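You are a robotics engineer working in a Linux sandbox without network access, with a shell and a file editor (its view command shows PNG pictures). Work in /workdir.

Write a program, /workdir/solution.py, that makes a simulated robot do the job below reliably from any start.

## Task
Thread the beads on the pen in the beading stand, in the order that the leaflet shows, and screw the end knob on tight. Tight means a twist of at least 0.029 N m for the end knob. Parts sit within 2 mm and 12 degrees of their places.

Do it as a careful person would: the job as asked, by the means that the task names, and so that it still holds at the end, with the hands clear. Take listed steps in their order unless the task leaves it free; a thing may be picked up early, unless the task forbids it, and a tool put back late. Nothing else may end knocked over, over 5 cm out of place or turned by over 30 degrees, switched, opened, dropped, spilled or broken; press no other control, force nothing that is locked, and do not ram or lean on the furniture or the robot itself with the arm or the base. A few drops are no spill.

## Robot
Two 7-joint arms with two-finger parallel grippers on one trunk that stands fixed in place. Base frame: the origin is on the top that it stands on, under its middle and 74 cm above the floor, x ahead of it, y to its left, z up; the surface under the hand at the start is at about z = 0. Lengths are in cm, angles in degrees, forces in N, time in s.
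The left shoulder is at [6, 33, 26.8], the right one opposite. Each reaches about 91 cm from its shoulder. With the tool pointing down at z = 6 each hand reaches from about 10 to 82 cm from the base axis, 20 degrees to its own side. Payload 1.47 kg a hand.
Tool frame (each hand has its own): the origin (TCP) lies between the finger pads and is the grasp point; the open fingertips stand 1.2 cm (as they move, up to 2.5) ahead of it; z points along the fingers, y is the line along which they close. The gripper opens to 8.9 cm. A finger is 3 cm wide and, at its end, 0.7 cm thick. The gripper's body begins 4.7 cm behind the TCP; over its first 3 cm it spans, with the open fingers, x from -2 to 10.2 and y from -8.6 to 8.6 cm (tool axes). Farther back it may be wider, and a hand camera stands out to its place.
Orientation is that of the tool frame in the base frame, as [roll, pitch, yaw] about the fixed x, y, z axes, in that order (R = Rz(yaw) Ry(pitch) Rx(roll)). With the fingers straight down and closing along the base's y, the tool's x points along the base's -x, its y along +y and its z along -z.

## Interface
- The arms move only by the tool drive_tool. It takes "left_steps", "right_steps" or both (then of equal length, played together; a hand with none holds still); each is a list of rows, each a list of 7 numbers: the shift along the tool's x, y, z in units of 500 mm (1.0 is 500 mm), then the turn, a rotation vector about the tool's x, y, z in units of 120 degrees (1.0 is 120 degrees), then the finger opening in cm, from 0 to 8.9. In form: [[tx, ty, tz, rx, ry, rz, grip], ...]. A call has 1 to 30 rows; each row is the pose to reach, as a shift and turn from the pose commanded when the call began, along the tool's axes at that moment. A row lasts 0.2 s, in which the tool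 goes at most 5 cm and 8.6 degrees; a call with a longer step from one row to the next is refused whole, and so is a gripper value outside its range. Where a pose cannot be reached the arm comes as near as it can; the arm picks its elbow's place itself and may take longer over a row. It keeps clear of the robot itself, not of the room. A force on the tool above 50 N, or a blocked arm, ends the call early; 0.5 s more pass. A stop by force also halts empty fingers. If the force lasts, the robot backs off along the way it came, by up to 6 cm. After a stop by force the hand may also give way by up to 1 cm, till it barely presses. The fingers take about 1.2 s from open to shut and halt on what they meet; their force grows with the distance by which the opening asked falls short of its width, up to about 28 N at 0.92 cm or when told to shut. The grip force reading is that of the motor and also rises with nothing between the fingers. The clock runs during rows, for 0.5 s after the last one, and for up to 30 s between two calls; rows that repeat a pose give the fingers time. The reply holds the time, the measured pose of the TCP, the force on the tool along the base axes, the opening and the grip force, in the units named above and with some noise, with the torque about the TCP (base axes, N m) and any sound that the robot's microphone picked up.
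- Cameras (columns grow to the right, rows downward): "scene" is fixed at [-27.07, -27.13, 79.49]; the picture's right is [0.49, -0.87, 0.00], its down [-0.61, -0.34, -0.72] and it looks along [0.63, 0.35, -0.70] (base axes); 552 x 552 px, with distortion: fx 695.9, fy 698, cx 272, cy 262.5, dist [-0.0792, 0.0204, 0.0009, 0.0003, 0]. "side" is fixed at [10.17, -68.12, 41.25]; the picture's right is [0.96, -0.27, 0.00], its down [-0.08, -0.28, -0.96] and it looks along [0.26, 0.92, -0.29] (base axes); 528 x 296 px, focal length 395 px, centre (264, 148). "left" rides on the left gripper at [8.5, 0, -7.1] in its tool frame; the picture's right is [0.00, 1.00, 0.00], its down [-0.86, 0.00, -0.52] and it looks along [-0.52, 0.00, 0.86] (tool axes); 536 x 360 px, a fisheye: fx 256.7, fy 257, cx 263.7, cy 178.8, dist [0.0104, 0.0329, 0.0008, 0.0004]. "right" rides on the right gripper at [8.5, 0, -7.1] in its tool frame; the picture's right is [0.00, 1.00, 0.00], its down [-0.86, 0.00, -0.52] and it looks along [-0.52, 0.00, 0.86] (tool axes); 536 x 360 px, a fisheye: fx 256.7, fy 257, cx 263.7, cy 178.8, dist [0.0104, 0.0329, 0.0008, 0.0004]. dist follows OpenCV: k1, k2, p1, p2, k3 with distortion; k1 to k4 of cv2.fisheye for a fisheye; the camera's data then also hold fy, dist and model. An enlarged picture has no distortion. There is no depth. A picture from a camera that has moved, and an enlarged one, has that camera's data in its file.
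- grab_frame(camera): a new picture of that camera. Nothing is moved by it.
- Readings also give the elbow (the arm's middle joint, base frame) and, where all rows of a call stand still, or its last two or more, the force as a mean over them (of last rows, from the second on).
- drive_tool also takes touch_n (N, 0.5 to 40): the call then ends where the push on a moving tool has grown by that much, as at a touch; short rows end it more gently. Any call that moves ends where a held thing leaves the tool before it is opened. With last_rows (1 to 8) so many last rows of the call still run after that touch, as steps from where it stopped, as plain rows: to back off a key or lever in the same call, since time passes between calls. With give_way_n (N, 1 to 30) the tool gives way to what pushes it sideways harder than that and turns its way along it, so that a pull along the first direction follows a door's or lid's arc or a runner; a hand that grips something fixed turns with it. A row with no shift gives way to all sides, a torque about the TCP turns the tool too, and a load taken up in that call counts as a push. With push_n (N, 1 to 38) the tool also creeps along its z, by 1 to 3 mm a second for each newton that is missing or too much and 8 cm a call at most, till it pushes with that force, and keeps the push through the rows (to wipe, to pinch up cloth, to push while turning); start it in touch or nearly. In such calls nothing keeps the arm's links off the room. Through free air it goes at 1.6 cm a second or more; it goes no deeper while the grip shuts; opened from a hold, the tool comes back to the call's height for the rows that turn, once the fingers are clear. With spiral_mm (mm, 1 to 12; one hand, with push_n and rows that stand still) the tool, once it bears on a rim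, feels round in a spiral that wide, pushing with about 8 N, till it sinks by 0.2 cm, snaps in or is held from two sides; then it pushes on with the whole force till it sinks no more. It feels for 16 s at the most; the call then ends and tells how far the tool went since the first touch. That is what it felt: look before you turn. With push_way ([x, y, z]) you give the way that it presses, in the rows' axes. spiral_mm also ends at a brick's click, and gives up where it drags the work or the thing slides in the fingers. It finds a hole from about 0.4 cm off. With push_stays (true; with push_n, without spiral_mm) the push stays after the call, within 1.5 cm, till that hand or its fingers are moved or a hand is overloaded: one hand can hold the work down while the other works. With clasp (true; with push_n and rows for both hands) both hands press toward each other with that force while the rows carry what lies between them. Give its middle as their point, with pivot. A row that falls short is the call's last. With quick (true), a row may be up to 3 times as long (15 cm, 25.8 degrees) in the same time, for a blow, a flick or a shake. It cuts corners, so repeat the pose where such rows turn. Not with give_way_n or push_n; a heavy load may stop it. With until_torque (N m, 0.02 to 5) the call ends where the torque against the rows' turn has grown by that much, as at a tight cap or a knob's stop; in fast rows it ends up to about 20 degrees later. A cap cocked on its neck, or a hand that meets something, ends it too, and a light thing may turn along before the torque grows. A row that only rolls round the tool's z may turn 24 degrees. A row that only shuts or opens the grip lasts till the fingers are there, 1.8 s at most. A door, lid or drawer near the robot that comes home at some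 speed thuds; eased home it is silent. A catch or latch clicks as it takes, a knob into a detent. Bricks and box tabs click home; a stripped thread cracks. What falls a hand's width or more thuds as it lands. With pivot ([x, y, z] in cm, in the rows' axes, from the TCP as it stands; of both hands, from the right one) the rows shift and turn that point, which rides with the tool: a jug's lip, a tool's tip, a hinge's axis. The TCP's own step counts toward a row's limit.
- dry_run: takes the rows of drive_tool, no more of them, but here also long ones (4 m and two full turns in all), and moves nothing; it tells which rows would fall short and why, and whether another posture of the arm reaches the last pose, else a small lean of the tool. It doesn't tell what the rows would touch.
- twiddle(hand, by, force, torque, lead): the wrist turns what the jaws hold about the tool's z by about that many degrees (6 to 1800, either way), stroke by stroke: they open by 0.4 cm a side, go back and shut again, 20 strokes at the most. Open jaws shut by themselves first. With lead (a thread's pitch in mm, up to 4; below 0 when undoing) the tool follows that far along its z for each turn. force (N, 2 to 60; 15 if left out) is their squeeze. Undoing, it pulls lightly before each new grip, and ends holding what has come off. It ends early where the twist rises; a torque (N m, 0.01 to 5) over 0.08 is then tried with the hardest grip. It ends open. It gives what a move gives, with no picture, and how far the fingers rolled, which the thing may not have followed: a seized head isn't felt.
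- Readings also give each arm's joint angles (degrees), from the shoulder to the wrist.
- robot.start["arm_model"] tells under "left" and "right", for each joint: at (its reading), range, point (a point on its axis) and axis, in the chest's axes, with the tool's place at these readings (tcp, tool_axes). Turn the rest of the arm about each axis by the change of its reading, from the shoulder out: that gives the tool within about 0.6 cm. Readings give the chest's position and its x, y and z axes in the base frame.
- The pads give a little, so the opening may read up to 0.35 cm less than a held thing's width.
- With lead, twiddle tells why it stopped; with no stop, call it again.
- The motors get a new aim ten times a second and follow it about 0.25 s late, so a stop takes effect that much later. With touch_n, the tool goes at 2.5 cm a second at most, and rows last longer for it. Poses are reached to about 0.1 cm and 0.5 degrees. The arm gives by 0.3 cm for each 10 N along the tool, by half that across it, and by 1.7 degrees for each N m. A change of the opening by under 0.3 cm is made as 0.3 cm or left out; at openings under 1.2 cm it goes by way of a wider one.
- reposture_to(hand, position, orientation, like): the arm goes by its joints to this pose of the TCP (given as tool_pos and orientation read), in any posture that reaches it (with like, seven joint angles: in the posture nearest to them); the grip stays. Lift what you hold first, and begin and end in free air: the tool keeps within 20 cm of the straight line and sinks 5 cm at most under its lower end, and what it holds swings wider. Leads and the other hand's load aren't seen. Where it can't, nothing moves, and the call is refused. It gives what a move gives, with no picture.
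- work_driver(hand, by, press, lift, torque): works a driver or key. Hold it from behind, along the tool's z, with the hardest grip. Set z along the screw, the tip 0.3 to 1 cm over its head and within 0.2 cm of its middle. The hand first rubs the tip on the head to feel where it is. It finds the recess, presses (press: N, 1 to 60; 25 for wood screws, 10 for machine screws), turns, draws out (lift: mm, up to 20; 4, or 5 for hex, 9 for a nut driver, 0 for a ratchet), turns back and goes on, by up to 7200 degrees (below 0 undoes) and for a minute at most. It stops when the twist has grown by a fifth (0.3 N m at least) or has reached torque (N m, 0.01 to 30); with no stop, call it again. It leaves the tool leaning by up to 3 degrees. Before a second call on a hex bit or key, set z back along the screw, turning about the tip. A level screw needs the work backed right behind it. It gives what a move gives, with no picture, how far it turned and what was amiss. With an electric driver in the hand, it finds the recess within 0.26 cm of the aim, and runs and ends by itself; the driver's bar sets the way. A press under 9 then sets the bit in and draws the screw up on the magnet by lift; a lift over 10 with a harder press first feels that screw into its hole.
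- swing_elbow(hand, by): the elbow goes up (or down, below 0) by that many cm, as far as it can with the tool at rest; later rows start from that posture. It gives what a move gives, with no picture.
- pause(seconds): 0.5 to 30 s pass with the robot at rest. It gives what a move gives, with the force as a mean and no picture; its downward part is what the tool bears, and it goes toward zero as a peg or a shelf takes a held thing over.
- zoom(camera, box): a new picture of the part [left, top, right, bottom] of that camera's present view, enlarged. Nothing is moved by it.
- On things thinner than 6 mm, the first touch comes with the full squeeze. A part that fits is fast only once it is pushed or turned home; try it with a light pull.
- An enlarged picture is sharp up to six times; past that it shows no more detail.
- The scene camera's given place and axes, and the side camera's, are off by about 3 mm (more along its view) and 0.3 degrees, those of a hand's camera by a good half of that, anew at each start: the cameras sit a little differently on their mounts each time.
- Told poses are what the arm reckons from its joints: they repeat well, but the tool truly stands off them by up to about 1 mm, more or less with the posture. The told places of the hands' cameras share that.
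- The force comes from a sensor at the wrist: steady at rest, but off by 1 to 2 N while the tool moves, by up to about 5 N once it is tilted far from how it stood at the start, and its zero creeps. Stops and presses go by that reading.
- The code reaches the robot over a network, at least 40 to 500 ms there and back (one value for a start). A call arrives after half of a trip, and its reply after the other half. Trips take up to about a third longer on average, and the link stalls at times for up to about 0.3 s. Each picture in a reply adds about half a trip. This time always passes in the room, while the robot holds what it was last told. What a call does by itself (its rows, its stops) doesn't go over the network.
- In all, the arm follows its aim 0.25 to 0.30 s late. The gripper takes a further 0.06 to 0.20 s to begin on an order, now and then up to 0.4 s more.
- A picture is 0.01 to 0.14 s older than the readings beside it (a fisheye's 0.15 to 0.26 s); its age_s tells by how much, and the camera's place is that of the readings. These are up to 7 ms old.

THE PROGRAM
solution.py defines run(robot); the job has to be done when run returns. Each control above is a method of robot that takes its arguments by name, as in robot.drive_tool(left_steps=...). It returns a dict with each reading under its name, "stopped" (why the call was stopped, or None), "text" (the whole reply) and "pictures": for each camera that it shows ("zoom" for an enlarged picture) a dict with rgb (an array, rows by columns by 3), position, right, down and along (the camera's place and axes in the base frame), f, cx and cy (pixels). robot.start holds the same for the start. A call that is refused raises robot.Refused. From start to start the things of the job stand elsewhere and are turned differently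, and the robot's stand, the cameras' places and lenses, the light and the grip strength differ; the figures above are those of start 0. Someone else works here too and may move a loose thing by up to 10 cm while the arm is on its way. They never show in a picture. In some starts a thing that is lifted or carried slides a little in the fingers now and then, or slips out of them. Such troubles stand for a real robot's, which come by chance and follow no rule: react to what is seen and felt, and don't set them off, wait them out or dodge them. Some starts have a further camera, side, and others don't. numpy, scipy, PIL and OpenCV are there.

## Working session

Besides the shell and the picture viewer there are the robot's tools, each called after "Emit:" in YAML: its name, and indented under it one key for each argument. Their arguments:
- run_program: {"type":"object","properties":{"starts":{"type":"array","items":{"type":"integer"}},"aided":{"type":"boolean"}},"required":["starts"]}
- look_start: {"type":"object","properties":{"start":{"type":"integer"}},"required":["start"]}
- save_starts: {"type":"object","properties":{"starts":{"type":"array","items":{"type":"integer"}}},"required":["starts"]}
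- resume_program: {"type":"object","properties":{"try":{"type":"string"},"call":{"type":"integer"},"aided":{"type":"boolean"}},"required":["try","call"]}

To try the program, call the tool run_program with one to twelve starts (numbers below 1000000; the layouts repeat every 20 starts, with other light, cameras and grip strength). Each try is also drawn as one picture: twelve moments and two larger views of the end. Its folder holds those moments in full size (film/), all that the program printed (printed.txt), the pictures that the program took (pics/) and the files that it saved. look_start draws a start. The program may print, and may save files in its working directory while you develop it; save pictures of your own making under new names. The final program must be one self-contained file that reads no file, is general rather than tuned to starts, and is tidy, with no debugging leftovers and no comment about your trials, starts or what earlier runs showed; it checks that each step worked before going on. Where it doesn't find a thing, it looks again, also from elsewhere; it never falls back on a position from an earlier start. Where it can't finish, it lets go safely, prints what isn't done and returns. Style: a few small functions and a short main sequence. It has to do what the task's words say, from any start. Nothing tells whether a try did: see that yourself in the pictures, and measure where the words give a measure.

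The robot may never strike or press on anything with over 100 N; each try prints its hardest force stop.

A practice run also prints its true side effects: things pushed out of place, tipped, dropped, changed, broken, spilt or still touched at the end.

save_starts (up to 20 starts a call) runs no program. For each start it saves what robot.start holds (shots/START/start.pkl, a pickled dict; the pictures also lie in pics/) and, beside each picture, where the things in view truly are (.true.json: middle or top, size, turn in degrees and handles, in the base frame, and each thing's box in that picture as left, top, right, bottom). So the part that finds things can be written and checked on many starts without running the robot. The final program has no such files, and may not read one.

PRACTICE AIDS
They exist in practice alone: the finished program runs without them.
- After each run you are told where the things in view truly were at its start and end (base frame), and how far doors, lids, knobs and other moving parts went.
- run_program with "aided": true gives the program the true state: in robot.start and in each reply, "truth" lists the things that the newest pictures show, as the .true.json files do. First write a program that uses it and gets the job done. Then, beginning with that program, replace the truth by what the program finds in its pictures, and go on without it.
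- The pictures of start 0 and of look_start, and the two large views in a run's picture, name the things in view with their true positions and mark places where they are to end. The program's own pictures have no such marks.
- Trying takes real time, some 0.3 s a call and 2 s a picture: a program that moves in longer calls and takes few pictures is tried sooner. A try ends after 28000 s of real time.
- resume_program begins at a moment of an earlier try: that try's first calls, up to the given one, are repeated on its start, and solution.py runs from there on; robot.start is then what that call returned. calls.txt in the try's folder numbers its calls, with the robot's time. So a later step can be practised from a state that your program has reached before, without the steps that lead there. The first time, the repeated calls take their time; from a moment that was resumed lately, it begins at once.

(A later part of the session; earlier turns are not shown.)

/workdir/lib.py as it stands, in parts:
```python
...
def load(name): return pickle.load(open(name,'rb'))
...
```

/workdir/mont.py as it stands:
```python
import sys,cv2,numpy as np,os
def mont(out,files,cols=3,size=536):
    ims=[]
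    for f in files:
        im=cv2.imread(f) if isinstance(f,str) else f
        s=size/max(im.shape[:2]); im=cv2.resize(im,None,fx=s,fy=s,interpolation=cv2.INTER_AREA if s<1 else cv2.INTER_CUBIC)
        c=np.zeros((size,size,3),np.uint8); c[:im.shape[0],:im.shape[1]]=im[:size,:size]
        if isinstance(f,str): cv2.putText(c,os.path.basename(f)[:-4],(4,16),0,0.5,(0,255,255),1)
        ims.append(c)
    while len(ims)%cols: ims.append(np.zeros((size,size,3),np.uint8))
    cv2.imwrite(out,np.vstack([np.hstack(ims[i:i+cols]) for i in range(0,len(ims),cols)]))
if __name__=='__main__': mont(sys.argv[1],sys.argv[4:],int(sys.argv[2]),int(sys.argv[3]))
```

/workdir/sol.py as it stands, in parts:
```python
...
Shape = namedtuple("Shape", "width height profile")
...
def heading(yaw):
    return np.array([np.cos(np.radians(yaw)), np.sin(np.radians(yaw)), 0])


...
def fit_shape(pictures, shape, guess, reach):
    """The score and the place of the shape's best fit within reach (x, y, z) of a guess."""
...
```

```bash
cd /workdir && cat t14.py && cat t15.py && cat t7.py && cat lib.py && python rep.py 'runs/026*'
```

```text
from lib import load
import glob,sys
from sol import *
np.set_printoptions(suppress=True,precision=2,linewidth=220,sign=' ',floatmode='fixed')
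SH=[DISC,SPACER,DISC,SPACER,BALL,SPACER,DISC,SPACER,DISC,CAP]
for d in sorted(glob.glob(sys.argv[1])):
    F=sorted(glob.glob(d+'/z/*.pkl')); A=[]
    for i,k in enumerate([k for k,f in enumerate(F) if 'set_on' in f][:9]):
        c=load(F[k]); g=c['args'][0]; R=c['R']; cs=[load(F[k-2]),load(F[k-1])]; gt=cs[0]['args'][0]+Z
        t=min(c['truth'],key=lambda q:norm(q['centre']-g)); pen=np.array([q for q in c['truth']+cs[0]['truth'] if 'pen' in q['name']][0]['centre'])
        P=fit_shape([c],SH[i],g,(.7,.7,0))[1]; Pf=fit_shape([c],SH[i],g,(.5,.5,.5))[1]
        T=fit_shape(cs,ROD,gt,(1,1,0))[1]; Tf=fit_shape(cs,ROD,T,(.5,.5,.5))[1]
        A.append(np.r_[R.T@(P-t['centre']),R.T@(Pf-t['centre']),R.T@(T-level(pen,17)),R.T@(Tf-level(pen,17))])
    A=np.array(A); print(d[5:],'err',c['err']); 
    for n,a in (('med',np.median(A,0)),('sd ',A.std(0))): print('  ',n,'hand',a[:3],'free',a[3:6],'tip',a[6:8],'free',a[9:])
from lib import load
import glob,sys
from sol import *
np.set_printoptions(suppress=True,precision=2,linewidth=220,sign=' ',floatmode='fixed')
ims=[]
for d in sorted(glob.glob('runs/02[026]*')):
    F=sorted(glob.glob(d+'/z/*inspect.pkl'))
    for f in F:
        c=load(f); g=c['args'][0]
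        k=[q for q in c['truth'] if 'knob' in q['name']]
        if k and norm(k[0]['centre']-g)<1 and abs(g[2]-2.9)<.01:
            s,P=fit_shape([c],CAP,g,(.5,.5,0)); print(d[5:],f'{s:.2f}','guess',c['R'].T@(g-k[0]['centre']),'fit',c['R'].T@(P-k[0]['centre']))
            im=c['rgb'][:,:,::-1].copy()
            for Q,col in((P,(0,0,255)),(np.array(k[0]['centre']),(0,255,0))):
                for u,v in project(c,Q+silhouette(c,Q,CAP)[0]): cv2.circle(im,(int(u),int(v)),1,col,-1)
            h=im.shape[0]//2; ims.append(im[h-130:h+130,h-130:h+130]); break
from mont import mont
mont('v/a.png',ims,6,260)
from lib import load,fk
import glob,time,re,sys
import sol
from sol import *
np.set_printoptions(suppress=True,precision=2,linewidth=220,sign=' ',floatmode='fixed')
for L in (1.2,0.8,0.6):
  R=Shape(0.24,L,((0.117,-L),(0.117,-0.1),(0.04,0)))
  print('L',L)
  for d in sorted(glob.glob(sys.argv[1])):
    F=sorted(glob.glob(d+'/z/*_find_tip.pkl')); a=[];b=[];am=[];bm=[]
    for k in range(4,min(len(F)-1,24),2):
        cs=[load(F[k]),load(F[k+1])]; g=cs[0]['args'][0]+Z
        s,P=fit_shape(cs,R,g,(1,1,0)); a.append(s); am.append(min(fit_shape([c],R,P,(.06,.06,0))[0] for c in cs))
        o=[fit_shape(cs,R,g+2*heading(t),(1,1,0)) for t in (0,90,180,270)]
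        b.append(max(x[0] for x in o)); bm.append(max(min(fit_shape([c],R,x[1],(.06,.06,0))[0] for c in cs) for x in o))
    print(d,'\n  rod   ',np.array(a),' min',np.array(am),'\n  absent',np.array(b),' min',np.array(bm))
import numpy as np, cv2, pickle, os
from scipy.spatial.transform import Rotation as Rot
np.set_printoptions(suppress=True,precision=2,linewidth=200)
_f=None
def log(*a):
    global _f
    _f=_f or open('log.txt','w')
    print(*a,file=_f,flush=True)
def down(yaw, tilt=0):
    R = Rot.from_euler('xyz',[180,0,yaw],degrees=True).as_matrix()
    return R @ Rot.from_euler('y',tilt,degrees=True).as_matrix()

class Arm:
    def __init__(s, robot, hand):
        s.r=robot; s.h=hand; s.last=robot.start; s.grip=min(8.9,robot.start[hand+'_opening']); s.sync(); s.cam=None
    def sync(s): s.cp=s.p; s.cR=s.R; s.n=1
    @property
    def p(s): return np.array(s.last[s.h+'_tool_pos'])
    @property
    def R(s): return Rot.from_euler('xyz',s.last[s.h+'_orientation'],degrees=True).as_matrix()
    def rows(s,p,R,grip,step=4.0,turn=8.0,n=None):
        d=s.cR.T@(np.array(p)-s.cp); w=Rot.from_matrix(s.cR.T@R).as_rotvec(degrees=True)
        if np.linalg.norm(w)<0.01: w=w*0
        n=n or int(max(1,np.ceil(np.linalg.norm(d)/step),np.ceil(np.linalg.norm(w)/turn)))
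        return [[float(x) for x in list(d*k/n/50)+list(w*k/n/120)+[grip]] for k in range(1,n+1)]
    def say(s,tag):
        log(s.h,tag,'->',s.p,s.last[s.h+'_orientation'],'F',s.last[s.h+'_force'],'T',s.last[s.h+'_wrist_torque'],'op',s.last[s.h+'_opening'],s.last[s.h+'_grasp_force'],'t',s.last['time'],s.last['stopped'] or '',[ (k,v) for k,v in s.last.items() if not k.startswith(('left','right','chest')) and k not in('text','pictures','truth','time','stopped')] or '')
    def go(s,p=None,R=None,grip=None,step=4.0,turn=8.0,hold=0,**kw):
        R=s.cR if R is None else R; p=s.cp if p is None else np.array(p,float)
        if grip is not None: s.grip=grip
        rows=s.rows(p,R,s.grip,step,turn)
        assert len(rows)+hold<=30
        rows+= [rows[-1]]*hold
        s.last=s.r.drive_tool(**{s.h+'_steps':rows},**kw)
        if s.last['stopped'] or np.linalg.norm(s.p-p)>0.3 or Rot.from_matrix(s.R.T@R).magnitude()>0.02: s.sync()
        else:
            s.n+=1; s.cp=p+(s.p-p)*max(1/s.n,0.1); s.cR=R
        s.say(f'go {p}')
        return s.last
    def settle(s,p,tol=0.03):
        p=np.array(p,float)
        s.go(p)
        for k in range(10):
            if np.linalg.norm((s.p-p)[:2])<tol: break
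            s.go(p+[0,0,0.15*((k+1)%2)])
    def grab(s):
        s.cam=s.r.grab_frame(camera=s.h)['pictures'][s.h]; return s.cam
    def nominal(s):
        c=dict(s.r.start['pictures'][s.h]) if s.h in s.r.start['pictures'] else dict(f=256.7,fy=257.,cx=263.7,cy=178.8,dist=[0.0104, 0.0329, 0.0008, 0.0004],model='fisheye')
        R=s.R
        c.update(position=s.p+R@[8.5,0,-7.05],right=R@[0,1,0],down=R@[-.856,0,-.517],along=R@[-.517,0,.856]); return c
    def zoom(s,P,w=90,tag=None):
        return zoom_at(s.r,s.nominal(),s.h,P,w,tag,dict(p=s.p,R=s.R,op=s.last[s.h+'_opening'],hand=s.h))
_k=[0]
def zoom_at(robot,cam,name,P,w,tag=None,extra={}):
    u,v=project(cam,P)[0]
    u=np.clip(u,w/2,535-w/2); v=np.clip(v,w/2,359-w/2)
    r=robot.zoom(camera=name,box=[int(u-w/2),int(v-w/2),int(u+w/2),int(v+w/2)])
    c=dict(r['pictures']['zoom'],P=np.array(P),**extra)
    if tag:
        _k[0]+=1; os.makedirs('z',exist_ok=True); save(f'z/{_k[0]:03d}_{tag}',c); cv2.imwrite(f'z/{_k[0]:03d}_{tag}.png',c['rgb'][:,:,::-1])
    return c

def project(cam,P):
    P=np.atleast_2d(P)-np.array(cam['position'])
    q=P@np.array([cam['right'],cam['down'],cam['along']]).T
    x,y=q[:,0]/q[:,2],q[:,1]/q[:,2]
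    m=cam.get('model')
    if m=='fisheye':
        k=cam['dist']; r=np.hypot(q[:,0],q[:,1])+1e-12; t=np.arctan2(r,q[:,2])
        td=t*(1+k[0]*t**2+k[1]*t**4+k[2]*t**6+k[3]*t**8)
        x,y=q[:,0]/r*td,q[:,1]/r*td
    elif m=='radial':
        k=cam['dist']; r2=x*x+y*y; g=1+k[0]*r2+k[1]*r2**2+k[4]*r2**3
        x,y=x*g+2*k[2]*x*y+k[3]*(r2+2*x*x), y*g+k[2]*(r2+2*y*y)+2*k[3]*x*y
    return np.stack([cam['cx']+cam['f']*x,cam['cy']+cam.get('fy',cam['f'])*y],1)
def save(name,obj): pickle.dump(obj,open(name+'.pkl','wb'))
def load(name): return pickle.load(open(name,'rb'))
def fk(model,q):
    R=np.eye(3); t=np.zeros(3); pts=[]
    for a,p,ax,qi in zip(model['at'],model['point'],model['axis'],q):
        p=np.array(p); pts.append(R@p+t+[0,0,26.8])
        Ri=Rot.from_rotvec(np.array(ax)*(qi-a),degrees=True).as_matrix()
        t=R@(p-Ri@p)+t; R=R@Ri
    return R@model['tcp']+t+[0,0,26.8], R@np.array(model['tool_axes']).T, np.array(pts)
def ray(cam,uv):
    uv=np.atleast_2d(uv).astype(float); K=np.array([[cam['f'],0,cam['cx']],[0,cam.get('fy',cam['f']),cam['cy']],[0,0,1]])
    m=cam.get('model')
    if m=='fisheye': xy=cv2.fisheye.undistortPoints(uv[:,None],K,np.array(cam['dist']))[:,0]
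    else: xy=cv2.undistortPoints(uv[:,None],K,np.array(cam['dist']) if m else None)[:,0]
    d=np.c_[xy,np.ones(len(xy))]@np.array([cam['right'],cam['down'],cam['along']]); return d/np.linalg.norm(d,axis=1,keepdims=True)
def at_z(cam,uv,z):
    d=ray(cam,uv); p=np.array(cam['position']); return p+d*((z-p[2])/d[:,2:])
026_start120 END calls 495 pics 78 real 1516 arm L | picks 10 surv 11 insp 11 tip 12.0 seen 9 stops 13 dry 0 ref 0 free3d 0
   min board None stand 0.877 leaf 0.741 rod 0.374 inhand 0.479 seen 0.549
   knob [' (58.392 -121.608)'] turned 2204 Tz [0.01, 0.02, 0.0, 0.0, -0.01, 0.0, 0.02, 0.04, 0.05, 0.0, 0.0] minop 1.2
026_start123 END calls 455 pics 101 real 1295 arm L | picks 11 surv 16 insp 23 tip 13.0 seen 9 stops 17 dry 0 ref 0 free3d 0
   min board None stand 0.732 leaf 0.416 rod 0.188 inhand 0.38 seen 0.548
026_start126 END calls 407 pics 101 real 1107 arm L | picks 11 surv 16 insp 23 tip 13.0 seen 9 stops 2 dry 0 ref 0 free3d 4
   min board None stand 0.774 leaf 0.682 rod 0.211 inhand 0.191 seen 0.526
   !     #315 drive l t574.8 [28.09, 22.04, 24.62] [179.7, -0.2,  STOP stopped in row 7 (left hand): the held thing left the tool; the commanded pose is now the measured one SOUND [('heard', 'thud'), ('stopped in row 7 (left hand)', 'the held thing left the tool; th
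026_start127 END calls 463 pics 78 real 1413 arm L | picks 10 surv 11 insp 11 tip 12.0 seen 9 stops 1 dry 0 ref 0 free3d 0
   min board None stand 0.785 leaf 0.559 rod 0.398 inhand 0.389 seen 0.566
   knob [' (64.841 -115.159)'] turned 2219 Tz [0.0, 0.02, -0.01, 0.01, 0.0, 0.01, 0.02, 0.05, 0.08, 0.0, 0.0] minop 1.19
026_start128 END calls 488 pics 79 real 1633 arm L | picks 10 surv 11 insp 12 tip 12.0 seen 9 stops 8 dry 0 ref 0 free3d 0
   min board None stand 0.867 leaf 0.631 rod 0.416 inhand 0.466 seen 0.536
   knob [' (30.548 -149.452)'] turned 2250 Tz [-0.01, -0.01, -0.02, -0.01, 0.01, 0.01, 0.01, 0.03, 0.05, -0.02, -0.01] minop 1.21
026_start139 END calls 350 pics 86 real 892 arm L | picks 10 surv 15 insp 10 tip 15.0 seen 9 stops 5 dry 0 ref 0 free3d 0
   min board None stand 0.615 leaf 0.509 rod 0.149 inhand 0.549 seen 0.572
```

```bash
cd /workdir && python t14.py 'runs/026*' 2>&1 | head -80; nproc; free -g
```

```text
026_start120 err [ 0.05  0.03  0.20]
   med hand [-0.21 -0.04  0.07] free [-0.10 -0.04 -0.01] tip [ 0.03 -0.03] free [ 0.02 -0.03 -0.08]
   sd  hand [ 0.04  0.02  0.04] free [ 0.05  0.02  0.03] tip [ 0.05  0.02] free [ 0.05  0.02  0.06]
026_start123 err [ 0.03 -0.24 -0.11]
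   med hand [-0.06 -0.05  0.04] free [ 0.02 -0.05 -0.06] tip [ 0.23  0.01] free [ 0.24 -0.00 -0.12]
   sd  hand [ 0.07  0.02  0.06] free [ 0.03  0.02  0.05] tip [ 0.10  0.04] free [ 0.10  0.04  0.04]
026_start126 err [ 0.14  0.05  0.26]
   med hand [-0.19  0.10  0.01] free [-0.02  0.08 -0.18] tip [-0.04  0.07] free [-0.03  0.07 -0.02]
   sd  hand [ 0.03  0.03  0.04] free [ 0.04  0.03  0.04] tip [ 0.01  0.02] free [ 0.01  0.02  0.03]
026_start127 err [-0.13  0.23  0.28]
   med hand [ 0.01 -0.08  0.00] free [-0.03 -0.08  0.04] tip [ 0.08 -0.07] free [ 0.08 -0.07  0.05]
   sd  hand [ 0.02  0.02  0.03] free [ 0.03  0.02  0.04] tip [ 0.04  0.03] free [ 0.04  0.03  0.06]
026_start128 err [ 0.04 -0.05  0.11]
   med hand [-0.23  0.03  0.02] free [-0.12  0.02 -0.09] tip [ 0.11  0.06] free [ 0.11  0.06 -0.04]
   sd  hand [ 0.05  0.03  0.03] free [ 0.04  0.03  0.02] tip [ 0.07  0.03] free [ 0.07  0.03  0.08]
026_start139 err [ 0.16  0.01  0.03]
   med hand [-0.10  0.03 -0.01] free [-0.02  0.03 -0.08] tip [ 0.08  0.06] free [ 0.07  0.05 -0.06]
   sd  hand [ 0.06  0.02  0.03] free [ 0.05  0.02  0.04] tip [ 0.08  0.02] free [ 0.08  0.02  0.16]
2
               total        used        free      shared  buff/cache   available
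Mem:               3           0           3           0           0           3
Swap:              0           0           0
```

```bash
cd /workdir && awk '/^fasten>/{f=1} f' runs/026_start123/log.txt | cut -c1-210 | head -90
```

```text
fasten>  
pick>  end knob 
    #303 drive l t456.4 [28.41, 17.22, 20.96] [179.9, 0.2, -34.4] F [-0.1, -0.1, 0.0] Tz 0.01 op 2.68 j [ 27 -40   7 154   5  66  -4]  
    #304 drive l t457.5 [28.37, 17.21, 24.04] [-179.8, -0.2, -34.4] F [0.0, 0.1, 0.1] Tz 0.0 op 2.68 j [ 27 -41   7 150   5  71  -4]  
    #305 drive l t459.6 [35.63, 2.6, 40.97] [180.0, 0.1, -34.5] F [-0.2, -0.3, 0.0] Tz 0.01 op 2.68 j [27 -9 17 96  2 92  9]  
    #306 repos l t461.3 [35.67, 2.66, 41.04] [180.0, 0.1, 0.0] F [0.2, -0.3, 0.3] Tz 0.0 op 2.68 j [24 -9 19 96  3 92 43]  
    pic z/072_survey ()
  match_outline  bead board = (0.920 99 [23.67 -5.33  0.4 ])
  match_outline  beading stand = (0.835 0 [28.   17.67  0.8 ])
  match_leaflet  (0.920 99 [23.67 -5.33  0.4 ]) = (0.915 -96 [45.67 18.67  0.  ])
    pic z/073_likely_places ([23.67 -5.33  0.4 ] 90)
  match_outline  bead board [23.67 -5.33  0.4 ] 17 8 = (0.774 98.500 [23.67 -5.58  0.4 ])
  likely_places  end knob  = ([ 26.9  -11.51   2.9 ] [24.48  5.22  2.9 ] [25.2 -3.3  2.9])
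    #310 drive l t466.1 [26.86, -11.51, 23.91] [179.9, 0.2, -64.9] F [0.0, 0.0, 0.3] Tz 0.0 op 2.68 j [ 36   4  29 110  -2  66   2]  
  hover  [ 26.9  -11.51   4.85]  = True
    #311 drive l t473.0 [27.05, -11.56, 8.99] [-179.8, -0.4, -64.8] F [-0.1, 0.0, 0.1] Tz 0.0 op 2.68 j [ 38  17  27 122 -12  43   8]  
    pic z/074_inspect ([ 26.9  -11.51   2.9 ] 45)
  inspect  end knob [ 26.9  -11.51   2.9 ] = None
    #313 drive l t475.1 [27.04, -11.58, 24.03] [-180.0, 0.1, -64.8] F [0.0, 0.0, 0.0] Tz -0.01 op 2.68 j [ 36   5  30 110  -2  66   2]  
    #315 drive l t477.2 [24.45, 5.24, 24.0] [-180.0, 0.1, -56.6] F [-0.2, -0.3, 0.1] Tz 0.0 op 2.68 j [ 33 -29  20 140  10  68 -10]  
  hover  [24.48  5.22  4.85]  = True
    #316 drive l t484.1 [24.52, 5.25, 9.06] [-180.0, 0.2, -56.2] F [-0.1, 0.0, 0.4] Tz 0.01 op 2.68 j [ 32 -13  26 155   9  37  -7]  
    pic z/075_inspect ([24.48  5.22  2.9 ] 45)
  inspect  end knob [24.48  5.22  2.9 ] = [24.54  5.12  2.9 ]
    #318 drive l t485.6 [24.51, 5.07, 6.94] [179.8, -0.3, -56.2] F [0.0, -0.1, 0.1] Tz 0.01 op 2.68 j [ 31  -9  26 156   8  32  -6]  
    #319 drive l t487.5 [24.62, 5.09, 4.88] [-179.9, 0.1, -56.2] F [0.1, -0.2, 0.2] Tz 0.01 op 2.68 j [ 30  -4  27 156   4  28  -3]  
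    #320 drive l t489.0 [24.62, 5.08, 4.88] [-179.9, 0.1, -56.7] F [0.0, -0.8, 0.1] Tz 0.01 op 1.24 j [ 30  -4  27 156   4  28  -3]  
    #321 drive l t491.0 [24.59, 5.09, 6.83] [-180.0, 0.1, -56.2] F [-0.1, -0.3, -0.2] Tz -0.01 op 1.24 j [ 31  -8  26 156   7  32  -5]  
    #322 drive l t492.9 [24.51, 5.15, 24.06] [-179.9, -0.1, -56.3] F [0.0, -0.2, 0.1] Tz 0.0 op 1.24 j [ 33 -29  20 140  11  67 -10]  
  pick  end knob  = [-0.08  0.05  1.98]
set_on_rod>  end knob [-0.08  0.05  1.98] inf 
    #324 drive l t494.7 [27.97, 17.66, 23.97] [179.8, 0.1, -34.9] F [-0.1, -0.1, -0.2] Tz 0.0 op 1.24 j [ 23 -43  10 150   7  72  -7]  
  hover  [28.   17.67 13.2 ]  None = True
    #325 drive l t495.9 [25.79, 14.37, 23.97] [-179.9, -0.3, -35.0] F [0.1, -0.1, 0.0] Tz 0.01 op 1.24 j [ 26 -43  14 150  10  72  -2]  
    pic z/076_find_tip ([28.   17.67 16.  ] 45)
    #327 drive l t497.4 [30.29, 20.99, 24.06] [-180.0, 0.1, -34.6] F [0.0, -0.2, 0.3] Tz 0.0 op 1.24 j [ 20 -42   5 150   4  72 -12]  
    pic z/077_find_tip ([28.   17.67 16.  ] 45)
  fit_shape ( ) ROD [28.   17.67 17.  ] (1 1 0) = (0.248 [28.04 17.21 17.  ])
  fit_shape () ROD [28.04 17.21 17.  ] (0.100 0.100 0) = (0.188 [28.07 17.15 17.  ])
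    #329 drive l t500.1 [35.52, 2.59, 40.94] [-179.9, 0.0, -35.1] F [0.0, 0.0, 0.0] Tz 0.0 op 1.24 j [23 -9 20 96  3 92  8]  
    #330 repos l t501.7 [35.67, 2.68, 40.99] [-179.9, 0.1, 0.0] F [0.0, -0.2, 0.1] Tz 0.0 op 1.24 j [28 -9 16 96  2 92 44]  
    pic z/078_survey ()
  match_outline  bead board = (0.912 99 [23.67 -5.33  0.4 ])
  match_outline  beading stand = (0.838 0 [28.33 17.67  0.8 ])
  match_leaflet  (0.912 99 [23.67 -5.33  0.4 ]) = (0.910 -96 [45.67 18.67  0.  ])
    #333 drive l t504.8 [28.34, 17.63, 23.92] [179.7, -0.1, -34.5] F [0.0, -0.1, 0.0] Tz 0.01 op 1.24 j [ 33 -42   1 150   1  71  -1]  
  hover  [28.33 17.67 13.2 ]  None = True
    #334 drive l t505.9 [26.1, 16.16, 24.06] [-179.7, -0.2, -34.5] F [0.0, 0.0, 0.0] Tz 0.0 op 1.24 j [ 35 -44   4 151   3  72   2]  
    pic z/079_find_tip ([28.33 17.67 16.  ] 45)
    #336 drive l t507.4 [28.89, 20.31, 24.0] [-179.9, 0.2, -34.5] F [-0.1, -0.2, 0.0] Tz 0.0 op 1.24 j [ 31 -43  -2 151  -1  73  -4]  
    pic z/080_find_tip ([28.33 17.67 16.  ] 45)
  fit_shape ( ) ROD [28.33 17.67 17.  ] (1 1 0) = (0.297 [28.28 17.21 17.  ])
  fit_shape () ROD [28.28 17.21 17.  ] (0.100 0.100 0) = (0.528 [28.28 17.24 17.  ])
  fit_shape () ROD [28.28 17.21 17.  ] (0.100 0.100 0) = (0.481 [28.2  17.21 17.  ])
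  find_tip   = [28.28 17.21 17.  ]
    #338 drive l t508.9 [28.29, 17.24, 21.97] [-180.0, 0.1, -34.4] F [-0.2, 0.0, 0.1] Tz 0.01 op 1.24 j [ 33 -40   2 153   1  68   0]  
    pic z/081_set_on_rod ([28.19 17.24 19.99] 40)
  fit_shape () CAP [28.19 17.24 19.99] (0.700 0.700 0) = (0.495 [28.23 17.35 19.99])
    #340 drive l t510.7 [28.4, 17.05, 20.43] [-180.0, 0.1, -34.4] F [-0.1, -0.2, 0.3] Tz 0.0 op 1.24 j [ 33 -39   2 154   2  64   0]  
    #341 drive l t512.5 [28.41, 17.0, 19.52] [-179.9, 0.0, -34.4] F [-0.3, 0.3, 0.1] Tz 0.0 op 1.24 j [ 33 -38   2 156   2  63   0] STOP stopped in row 6 (left hand): the force on the tool changed by as much as
  fit_shape () CAP [28.23 17.35 20.15] (0.700 0.700 0) = (0.530 [28.34 17.26 20.15])
    #342 drive l t513.6 [28.36, 17.12, 20.58] [179.6, -0.2, -34.4] F [0.0, -0.2, 0.0] Tz 0.0 op 1.24 j [ 33 -40   2 155   2  65  -1]  
    #343 drive l t514.7 [28.35, 17.1, 20.21] [-180.0, 0.1, -34.4] F [0.1, 0.0, 0.1] Tz 0.01 op 1.24 j [ 33 -39   2 155   2  64   0]  
    #344 drive l t516.4 [28.38, 17.09, 19.28] [-180.0, 0.1, -34.4] F [-0.2, 0.0, 1.1] Tz 0.01 op 1.2 j [ 33 -38   2 156   2  62   0] STOP stopped in row 5 (left hand): the force on the tool changed by as much a
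  fit_shape () CAP [28.34 17.26 20.39] (0.700 0.700 0) = (0.380 [28.56 17.09 20.39])
    #345 drive l t517.5 [28.29, 17.03, 20.3] [-179.6, -0.4, -35.0] F [0.5, 0.0, -0.4] Tz 0.0 op 1.2 j [ 33 -40   3 155   1  64  -1]  
    #346 drive l t518.7 [27.93, 17.46, 19.99] [179.8, 0.3, -34.3] F [0.7, -0.4, -0.3] Tz 0.0 op 1.2 j [ 33 -40   2 156   2  65  -1]  
    #347 drive l t520.3 [27.93, 17.45, 19.3] [179.8, 0.3, -34.3] F [-0.3, 0.0, 0.5] Tz 0.0 op 1.2 j [ 33 -40   2 157   2  63  -1] STOP stopped in row 5 (left hand): the force on the tool changed by as much as w
  fit_shape () CAP [28.56 17.09 20.37] (0.700 0.700 0) = (0.392 [28.53 17.11 20.37])
    #348 drive l t521.4 [27.89, 17.46, 20.28] [-179.9, -0.1, -34.3] F [0.1, -0.3, -0.5] Tz 0.0 op 1.2 j [ 33 -41   2 156   2  65   0]  
    #349 drive l t522.5 [28.14, 17.47, 20.04] [-179.9, -0.2, -34.8] F [-0.5, -0.5, 0.2] Tz 0.01 op 1.2 j [ 33 -40   2 156   2  64  -1]  
    #350 drive l t524.2 [28.19, 17.42, 19.29] [-179.8, -0.3, -34.8] F [-0.2, -0.2, 0.5] Tz 0.0 op 1.2 j [ 33 -40   2 157   2  62  -1] STOP stopped in row 5 (left hand): the force on the tool changed by as much 
  fit_shape () CAP [28.53 17.11 20.38] (0.700 0.700 0) = (0.386 [28.54 17.11 20.38])
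    #351 drive l t525.3 [28.19, 17.45, 20.33] [179.9, 0.1, -34.3] F [-0.2, -0.1, -0.3] Tz -0.01 op 1.2 j [ 32 -40   2 155   2  65  -1]  
    #352 drive l t526.4 [27.98, 17.25, 20.0] [-179.8, 0.1, -34.3] F [0.9, 0.6, 0.6] Tz -0.01 op 1.2 j [ 33 -40   3 156   2  64   0]  
    #353 drive l t528.0 [27.95, 17.21, 19.3] [179.7, 0.2, -34.3] F [0.6, 0.2, 1.1] Tz 0.0 op 1.24 j [ 33 -39   2 156   2  63  -1] STOP stopped in row 5 (left hand): the force on the tool changed by as much as w
  fit_shape () CAP [28.54 17.11 20.37] (0.700 0.700 0) = (0.394 [28.53 17.11 20.37])
    #354 drive l t529.1 [27.91, 17.25, 20.31] [179.9, -0.3, -34.8] F [-0.1, -0.2, -0.1] Tz 0.0 op 1.24 j [ 33 -40   3 156   2  65  -1]  
    #355 drive l t530.2 [28.26, 17.16, 19.93] [-179.8, 0.2, -34.3] F [-0.5, -0.2, 0.2] Tz 0.0 op 1.2 j [ 32 -39   3 155   2  64   0]  
    #356 drive l t531.8 [28.3, 17.17, 19.31] [179.9, -0.2, -34.3] F [0.0, -0.1, 0.9] Tz 0.0 op 1.2 j [ 32 -39   3 156   2  62  -1] STOP stopped in row 5 (left hand): the force on the tool changed by as much as 
  fit_shape () CAP [28.53 17.11 20.36] (0.700 0.700 0) = (0.402 [28.52 17.11 20.36])
    #357 drive l t532.9 [28.3, 17.17, 20.28] [-180.0, 0.3, -34.8] F [-0.2, -0.2, -0.4] Tz -0.01 op 1.2 j [ 32 -39   3 155   2  65  -1]  
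    #358 drive l t534.1 [27.8, 17.5, 19.98] [-179.9, 0.0, -34.3] F [0.4, 0.0, 0.2] Tz 0.01 op 1.2 j [ 32 -41   3 156   2  64   0]  
    #359 drive l t535.6 [27.83, 17.49, 19.29] [180.0, -0.2, -34.3] F [0.5, -0.8, 0.3] Tz 0.0 op 1.2 j [ 32 -40   3 157   2  63  -1] STOP stopped in row 5 (left hand): the force on the tool changed by as much as
  fit_shape () CAP [28.52 17.11 20.38] (0.700 0.700 0) = (0.385 [28.54 17.1  20.38])
    #360 drive l t536.8 [27.77, 17.55, 20.3] [-180.0, 0.1, -34.3] F [0.0, -0.2, -0.6] Tz -0.01 op 1.2 j [ 32 -41   3 156   2  65  -1]  
    #361 drive l t537.9 [28.24, 17.53, 19.93] [179.8, 0.1, -34.7] F [-0.5, -0.6, 0.1] Tz 0.0 op 1.2 j [ 32 -40   2 156   2  64  -2]  
    #362 drive l t539.4 [28.19, 17.53, 19.28] [-179.9, -0.3, -34.7] F [-0.1, -0.3, 0.3] Tz 0.0 op 1.2 j [ 32 -40   2 157   2  62  -1] STOP stopped in row 4 (left hand): the force on the tool changed by as much 
  fit_shape () CAP [28.54 17.1  20.39] (0.700 0.700 0) = (0.382 [28.55 17.09 20.39])
    #363 drive l t540.5 [28.18, 17.53, 20.3] [-179.8, 0.3, -34.2] F [0.2, -0.2, -0.2] Tz 0.0 op 1.2 j [ 32 -40   3 155   2  65  -1]  
```

```bash
cd /workdir && python - <<'E'
import glob,pickle,numpy as np
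np.set_printoptions(suppress=True,precision=2,sign=' ',floatmode='fixed')
E=[]
for d in sorted(glob.glob('runs/0[12]*')):
    F=sorted(glob.glob(d+'/z/*set_on*.pkl'))
    if F:
        c=pickle.load(open(F[0],'rb')); 
        if 'err' in c: print(d,c['err']); E.append(c['err'])
print(np.mean(E,0),np.std(E,0))
E
du -sh runs; df -h /workdir | tail -1
```

```text
runs/019_start41 [ 0.20 -0.17  0.07]
runs/020_start42 [-0.09  0.12 -0.10]
runs/020_start44 [ 0.02  0.09 -0.16]
runs/020_start52 [-0.17  0.12  0.55]
runs/020_start57 [-0.03 -0.08  0.28]
runs/022_start64 [-0.01  0.22 -0.00]
runs/022_start77 [-0.06 -0.12  0.21]
runs/026_start120 [ 0.05  0.03  0.20]
runs/026_start123 [ 0.03 -0.24 -0.11]
runs/026_start126 [ 0.14  0.05  0.26]
runs/026_start127 [-0.13  0.23  0.28]
runs/026_start128 [ 0.04 -0.05  0.11]
runs/026_start139 [ 0.16  0.01  0.03]
[ 0.01  0.02  0.13] [ 0.11  0.14  0.19]
2.3G	runs
/dev/vda        252G  3.8G   78G   5% /
```

```bash
cd /workdir && cat > t16.py <<'E'
from lib import load
import glob,time,re,sys
from sol import *
np.set_printoptions(suppress=True,precision=2,linewidth=220,sign=' ',floatmode='fixed')
def rod(L): return Shape(0.24,L,((0.117,-L),(0.117,-0.1),(0.04,0)))
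for d in sorted(glob.glob('runs/02[026]*')):
    F=sorted(glob.glob(d+'/z/*.pkl'))
    seen=[k for k,f in enumerate(F) if 'seen_on' in f]
    T=[k for k,f in enumerate(F) if 'find_tip' in f]
    if len(seen)<9: continue
    T=[k for k in T if k>seen[-1]]
    for k in T[::2][:3]:
        cs=[load(F[k]),load(F[k+1])]; g=cs[0]['args'][0]+Z; out=[]
        for L in (1.2,0.8,0.7,0.6):
            s,P=fit_shape(cs,rod(L),g,(1,1,0.7)); m=min(fit_shape([c],rod(L),P,(.06,.06,0))[0] for c in cs)
            out.append(f'L{L} {s:.2f} {m:.2f} {cs[0]["R"].T@(P-g)}')
        print(d[5:],k,' | '.join(out),flush=True)
E
time python t16.py
```

```text
022_start64 77 L1.2 0.42 0.42 [-0.04  0.18 -0.10] | L0.8 0.50 0.47 [-0.03  0.18  0.01] | L0.7 0.54 0.52 [-0.04  0.18  0.02] | L0.6 0.60 0.59 [-0.03  0.18  0.01]
022_start77 75 L1.2 0.47 0.48 [ 0.37  0.15 -0.11] | L0.8 0.51 0.54 [ 0.37  0.15 -0.09] | L0.7 0.55 0.59 [ 0.37  0.15 -0.10] | L0.6 0.57 0.63 [ 0.38  0.15 -0.02]
026_start120 75 L1.2 0.42 0.40 [-0.31 -0.04 -0.21] | L0.8 0.51 0.48 [-0.31 -0.04 -0.23] | L0.7 0.58 0.55 [-0.31 -0.04 -0.15] | L0.6 0.64 0.62 [-0.32 -0.04 -0.10]
026_start123 75 L1.2 0.43 0.43 [ 0.55  0.21 -0.31] | L0.8 0.51 0.52 [ 0.55  0.21 -0.21] | L0.7 0.58 0.56 [ 0.55  0.21 -0.21] | L0.6 0.65 0.64 [ 0.56  0.21 -0.21]
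026_start123 78 L1.2 0.45 0.47 [ 0.27  0.41 -0.23] | L0.8 0.48 0.48 [ 0.28  0.41 -0.44] | L0.7 0.54 0.57 [ 0.28  0.41 -0.27] | L0.6 0.59 0.64 [ 0.28  0.41 -0.23]
026_start126 75 L1.2 0.47 0.44 [ 0.35  0.09 -0.20] | L0.8 0.52 0.47 [ 0.35  0.09 -0.19] | L0.7 0.56 0.53 [ 0.35  0.09 -0.20] | L0.6 0.64 0.60 [ 0.35  0.09 -0.19]
026_start126 78 L1.2 0.53 0.54 [ 0.36 -0.01 -0.18] | L0.8 0.51 0.53 [ 0.36 -0.01 -0.16] | L0.7 0.54 0.55 [ 0.36 -0.01 -0.17] | L0.6 0.61 0.62 [ 0.35 -0.01 -0.15]
026_start127 75 L1.2 0.43 0.40 [ 0.12  0.08 -0.08] | L0.8 0.52 0.51 [ 0.12  0.08 -0.01] | L0.7 0.57 0.58 [ 0.12  0.08 -0.01] | L0.6 0.60 0.62 [ 0.13  0.07 -0.00]
026_start128 76 L1.2 0.44 0.42 [ 0.46  0.09 -0.22] | L0.8 0.47 0.50 [ 0.46  0.09 -0.08] | L0.7 0.52 0.51 [ 0.46  0.09 -0.21] | L0.6 0.55 0.59 [ 0.47  0.08 -0.16]
026_start139 74 L1.2 0.43 0.43 [ 0.31  0.57 -0.30] | L0.8 0.52 0.50 [ 0.31  0.57 -0.14] | L0.7 0.55 0.55 [ 0.31  0.57 -0.14] | L0.6 0.60 0.59 [ 0.31  0.57 -0.13]
026_start139 77 L1.2 0.43 0.42 [ 0.26  0.13 -0.21] | L0.8 0.52 0.52 [ 0.26  0.13 -0.20] | L0.7 0.56 0.56 [ 0.26  0.13 -0.21] | L0.6 0.63 0.63 [ 0.26  0.13 -0.21]
026_start139 80 L1.2 0.39 0.40 [-0.39  0.51 -0.37] | L0.8 0.57 0.56 [-0.39  0.51 -0.17] | L0.7 0.52 0.48 [-0.39  0.51 -0.19] | L0.6 0.57 0.55 [-0.39  0.51 -0.19]
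real	0m30.626s
user	0m28.637s
sys	0m3.573s
```

```bash
cd /workdir && cat > t17.py <<'E'
from lib import load
import glob,time,re,sys
from sol import *
np.set_printoptions(suppress=True,precision=2,linewidth=220,sign=' ',floatmode='fixed')
def rod(L): return Shape(0.24,L,((0.117,-L),(0.117,-0.1),(0.04,0)))
for L in (1.2,0.8):
  print('L',L)
  for d in sorted(glob.glob('runs/026*')):
    F=sorted(glob.glob(d+'/z/*_find_tip.pkl')); am=[];bm=[];zs=[]
    for k in range(0,min(len(F)-1,24),4):
        cs=[load(F[k]),load(F[k+1])]; g=cs[0]['args'][0]+Z
        s,P=fit_shape(cs,rod(L),g,(1,1,.7)); am.append(min(fit_shape([c],rod(L),P,(.06,.06,0))[0] for c in cs)); zs.append(P[2]-17)
        o=[fit_shape(cs,rod(L),P+1.6*heading(t),(1,1,.7)) for t in (0,120,240)]
        bm.append(max(min(fit_shape([c],rod(L),x[1],(.06,.06,0))[0] for c in cs) for x in o))
    print(d[5:],'rod',np.array(am),'absent',np.array(bm),'z',np.array(zs),flush=True)
E
time python t17.py
```

```text
L 1.2
026_start120 rod [ 0.37  0.58  0.62  0.61  0.60  0.57] absent [ 0.25  0.28  0.30  0.29  0.34  0.23] z [-0.31  0.09  0.11  0.05  0.15 -0.10]
026_start123 rod [ 0.61  0.62  0.62  0.60  0.58  0.62] absent [ 0.32  0.30  0.30  0.28  0.31  0.23] z [ 0.02  0.13  0.18  0.07  0.16  0.10]
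026_start126 rod [ 0.55  0.55  0.55  0.55  0.54  0.51] absent [ 0.29  0.30  0.31  0.31  0.35  0.25] z [-0.24  0.00  0.02  0.03 -0.05 -0.00]
026_start127 rod [ 0.60  0.63  0.63  0.64  0.62  0.59] absent [ 0.31  0.31  0.31  0.31  0.30  0.22] z [-0.25  0.01 -0.04 -0.11 -0.05 -0.10]
026_start128 rod [ 0.47  0.56  0.53  0.55  0.53  0.54] absent [ 0.30  0.30  0.29  0.28  0.34  0.22] z [-0.09  0.15  0.10  0.01  0.07  0.04]
026_start139 rod [ 0.51  0.50  0.58  0.60  0.58  0.61] absent [ 0.33  0.36  0.33  0.32  0.33  0.25] z [-0.06 -0.00 -0.08  0.14  0.01  0.17]
L 0.8
026_start120 rod [ 0.31  0.49  0.56  0.56  0.50  0.43] absent [ 0.20  0.26  0.27  0.27  0.26  0.22] z [-0.18 -0.05  0.09  0.03  0.01 -0.45]
026_start123 rod [ 0.55  0.57  0.56  0.55  0.54  0.42] absent [ 0.28  0.27  0.26  0.26  0.29  0.23] z [ 0.02  0.13  0.16  0.05  0.17 -0.28]
026_start126 rod [ 0.50  0.48  0.47  0.48  0.46  0.39] absent [ 0.27  0.27  0.27  0.28  0.28  0.24] z [-0.23  0.01  0.00  0.03 -0.05  0.01]
026_start127 rod [ 0.54  0.56  0.54  0.57  0.57  0.50] absent [ 0.24  0.27  0.28  0.27  0.27  0.23] z [-0.25  0.02 -0.23 -0.13 -0.05  0.05]
026_start128 rod [ 0.42  0.51  0.51  0.51  0.51  0.41] absent [ 0.25  0.25  0.26  0.26  0.29  0.22] z [-0.10  0.16  0.10  0.02  0.08  0.05]
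026_start139 rod [ 0.46  0.47  0.50  0.54  0.52  0.46] absent [ 0.27  0.29  0.30  0.29  0.29  0.29] z [-0.05  0.07 -0.08  0.15  0.02 -0.33]
real	2m55.112s
user	2m43.319s
sys	0m20.929s
```

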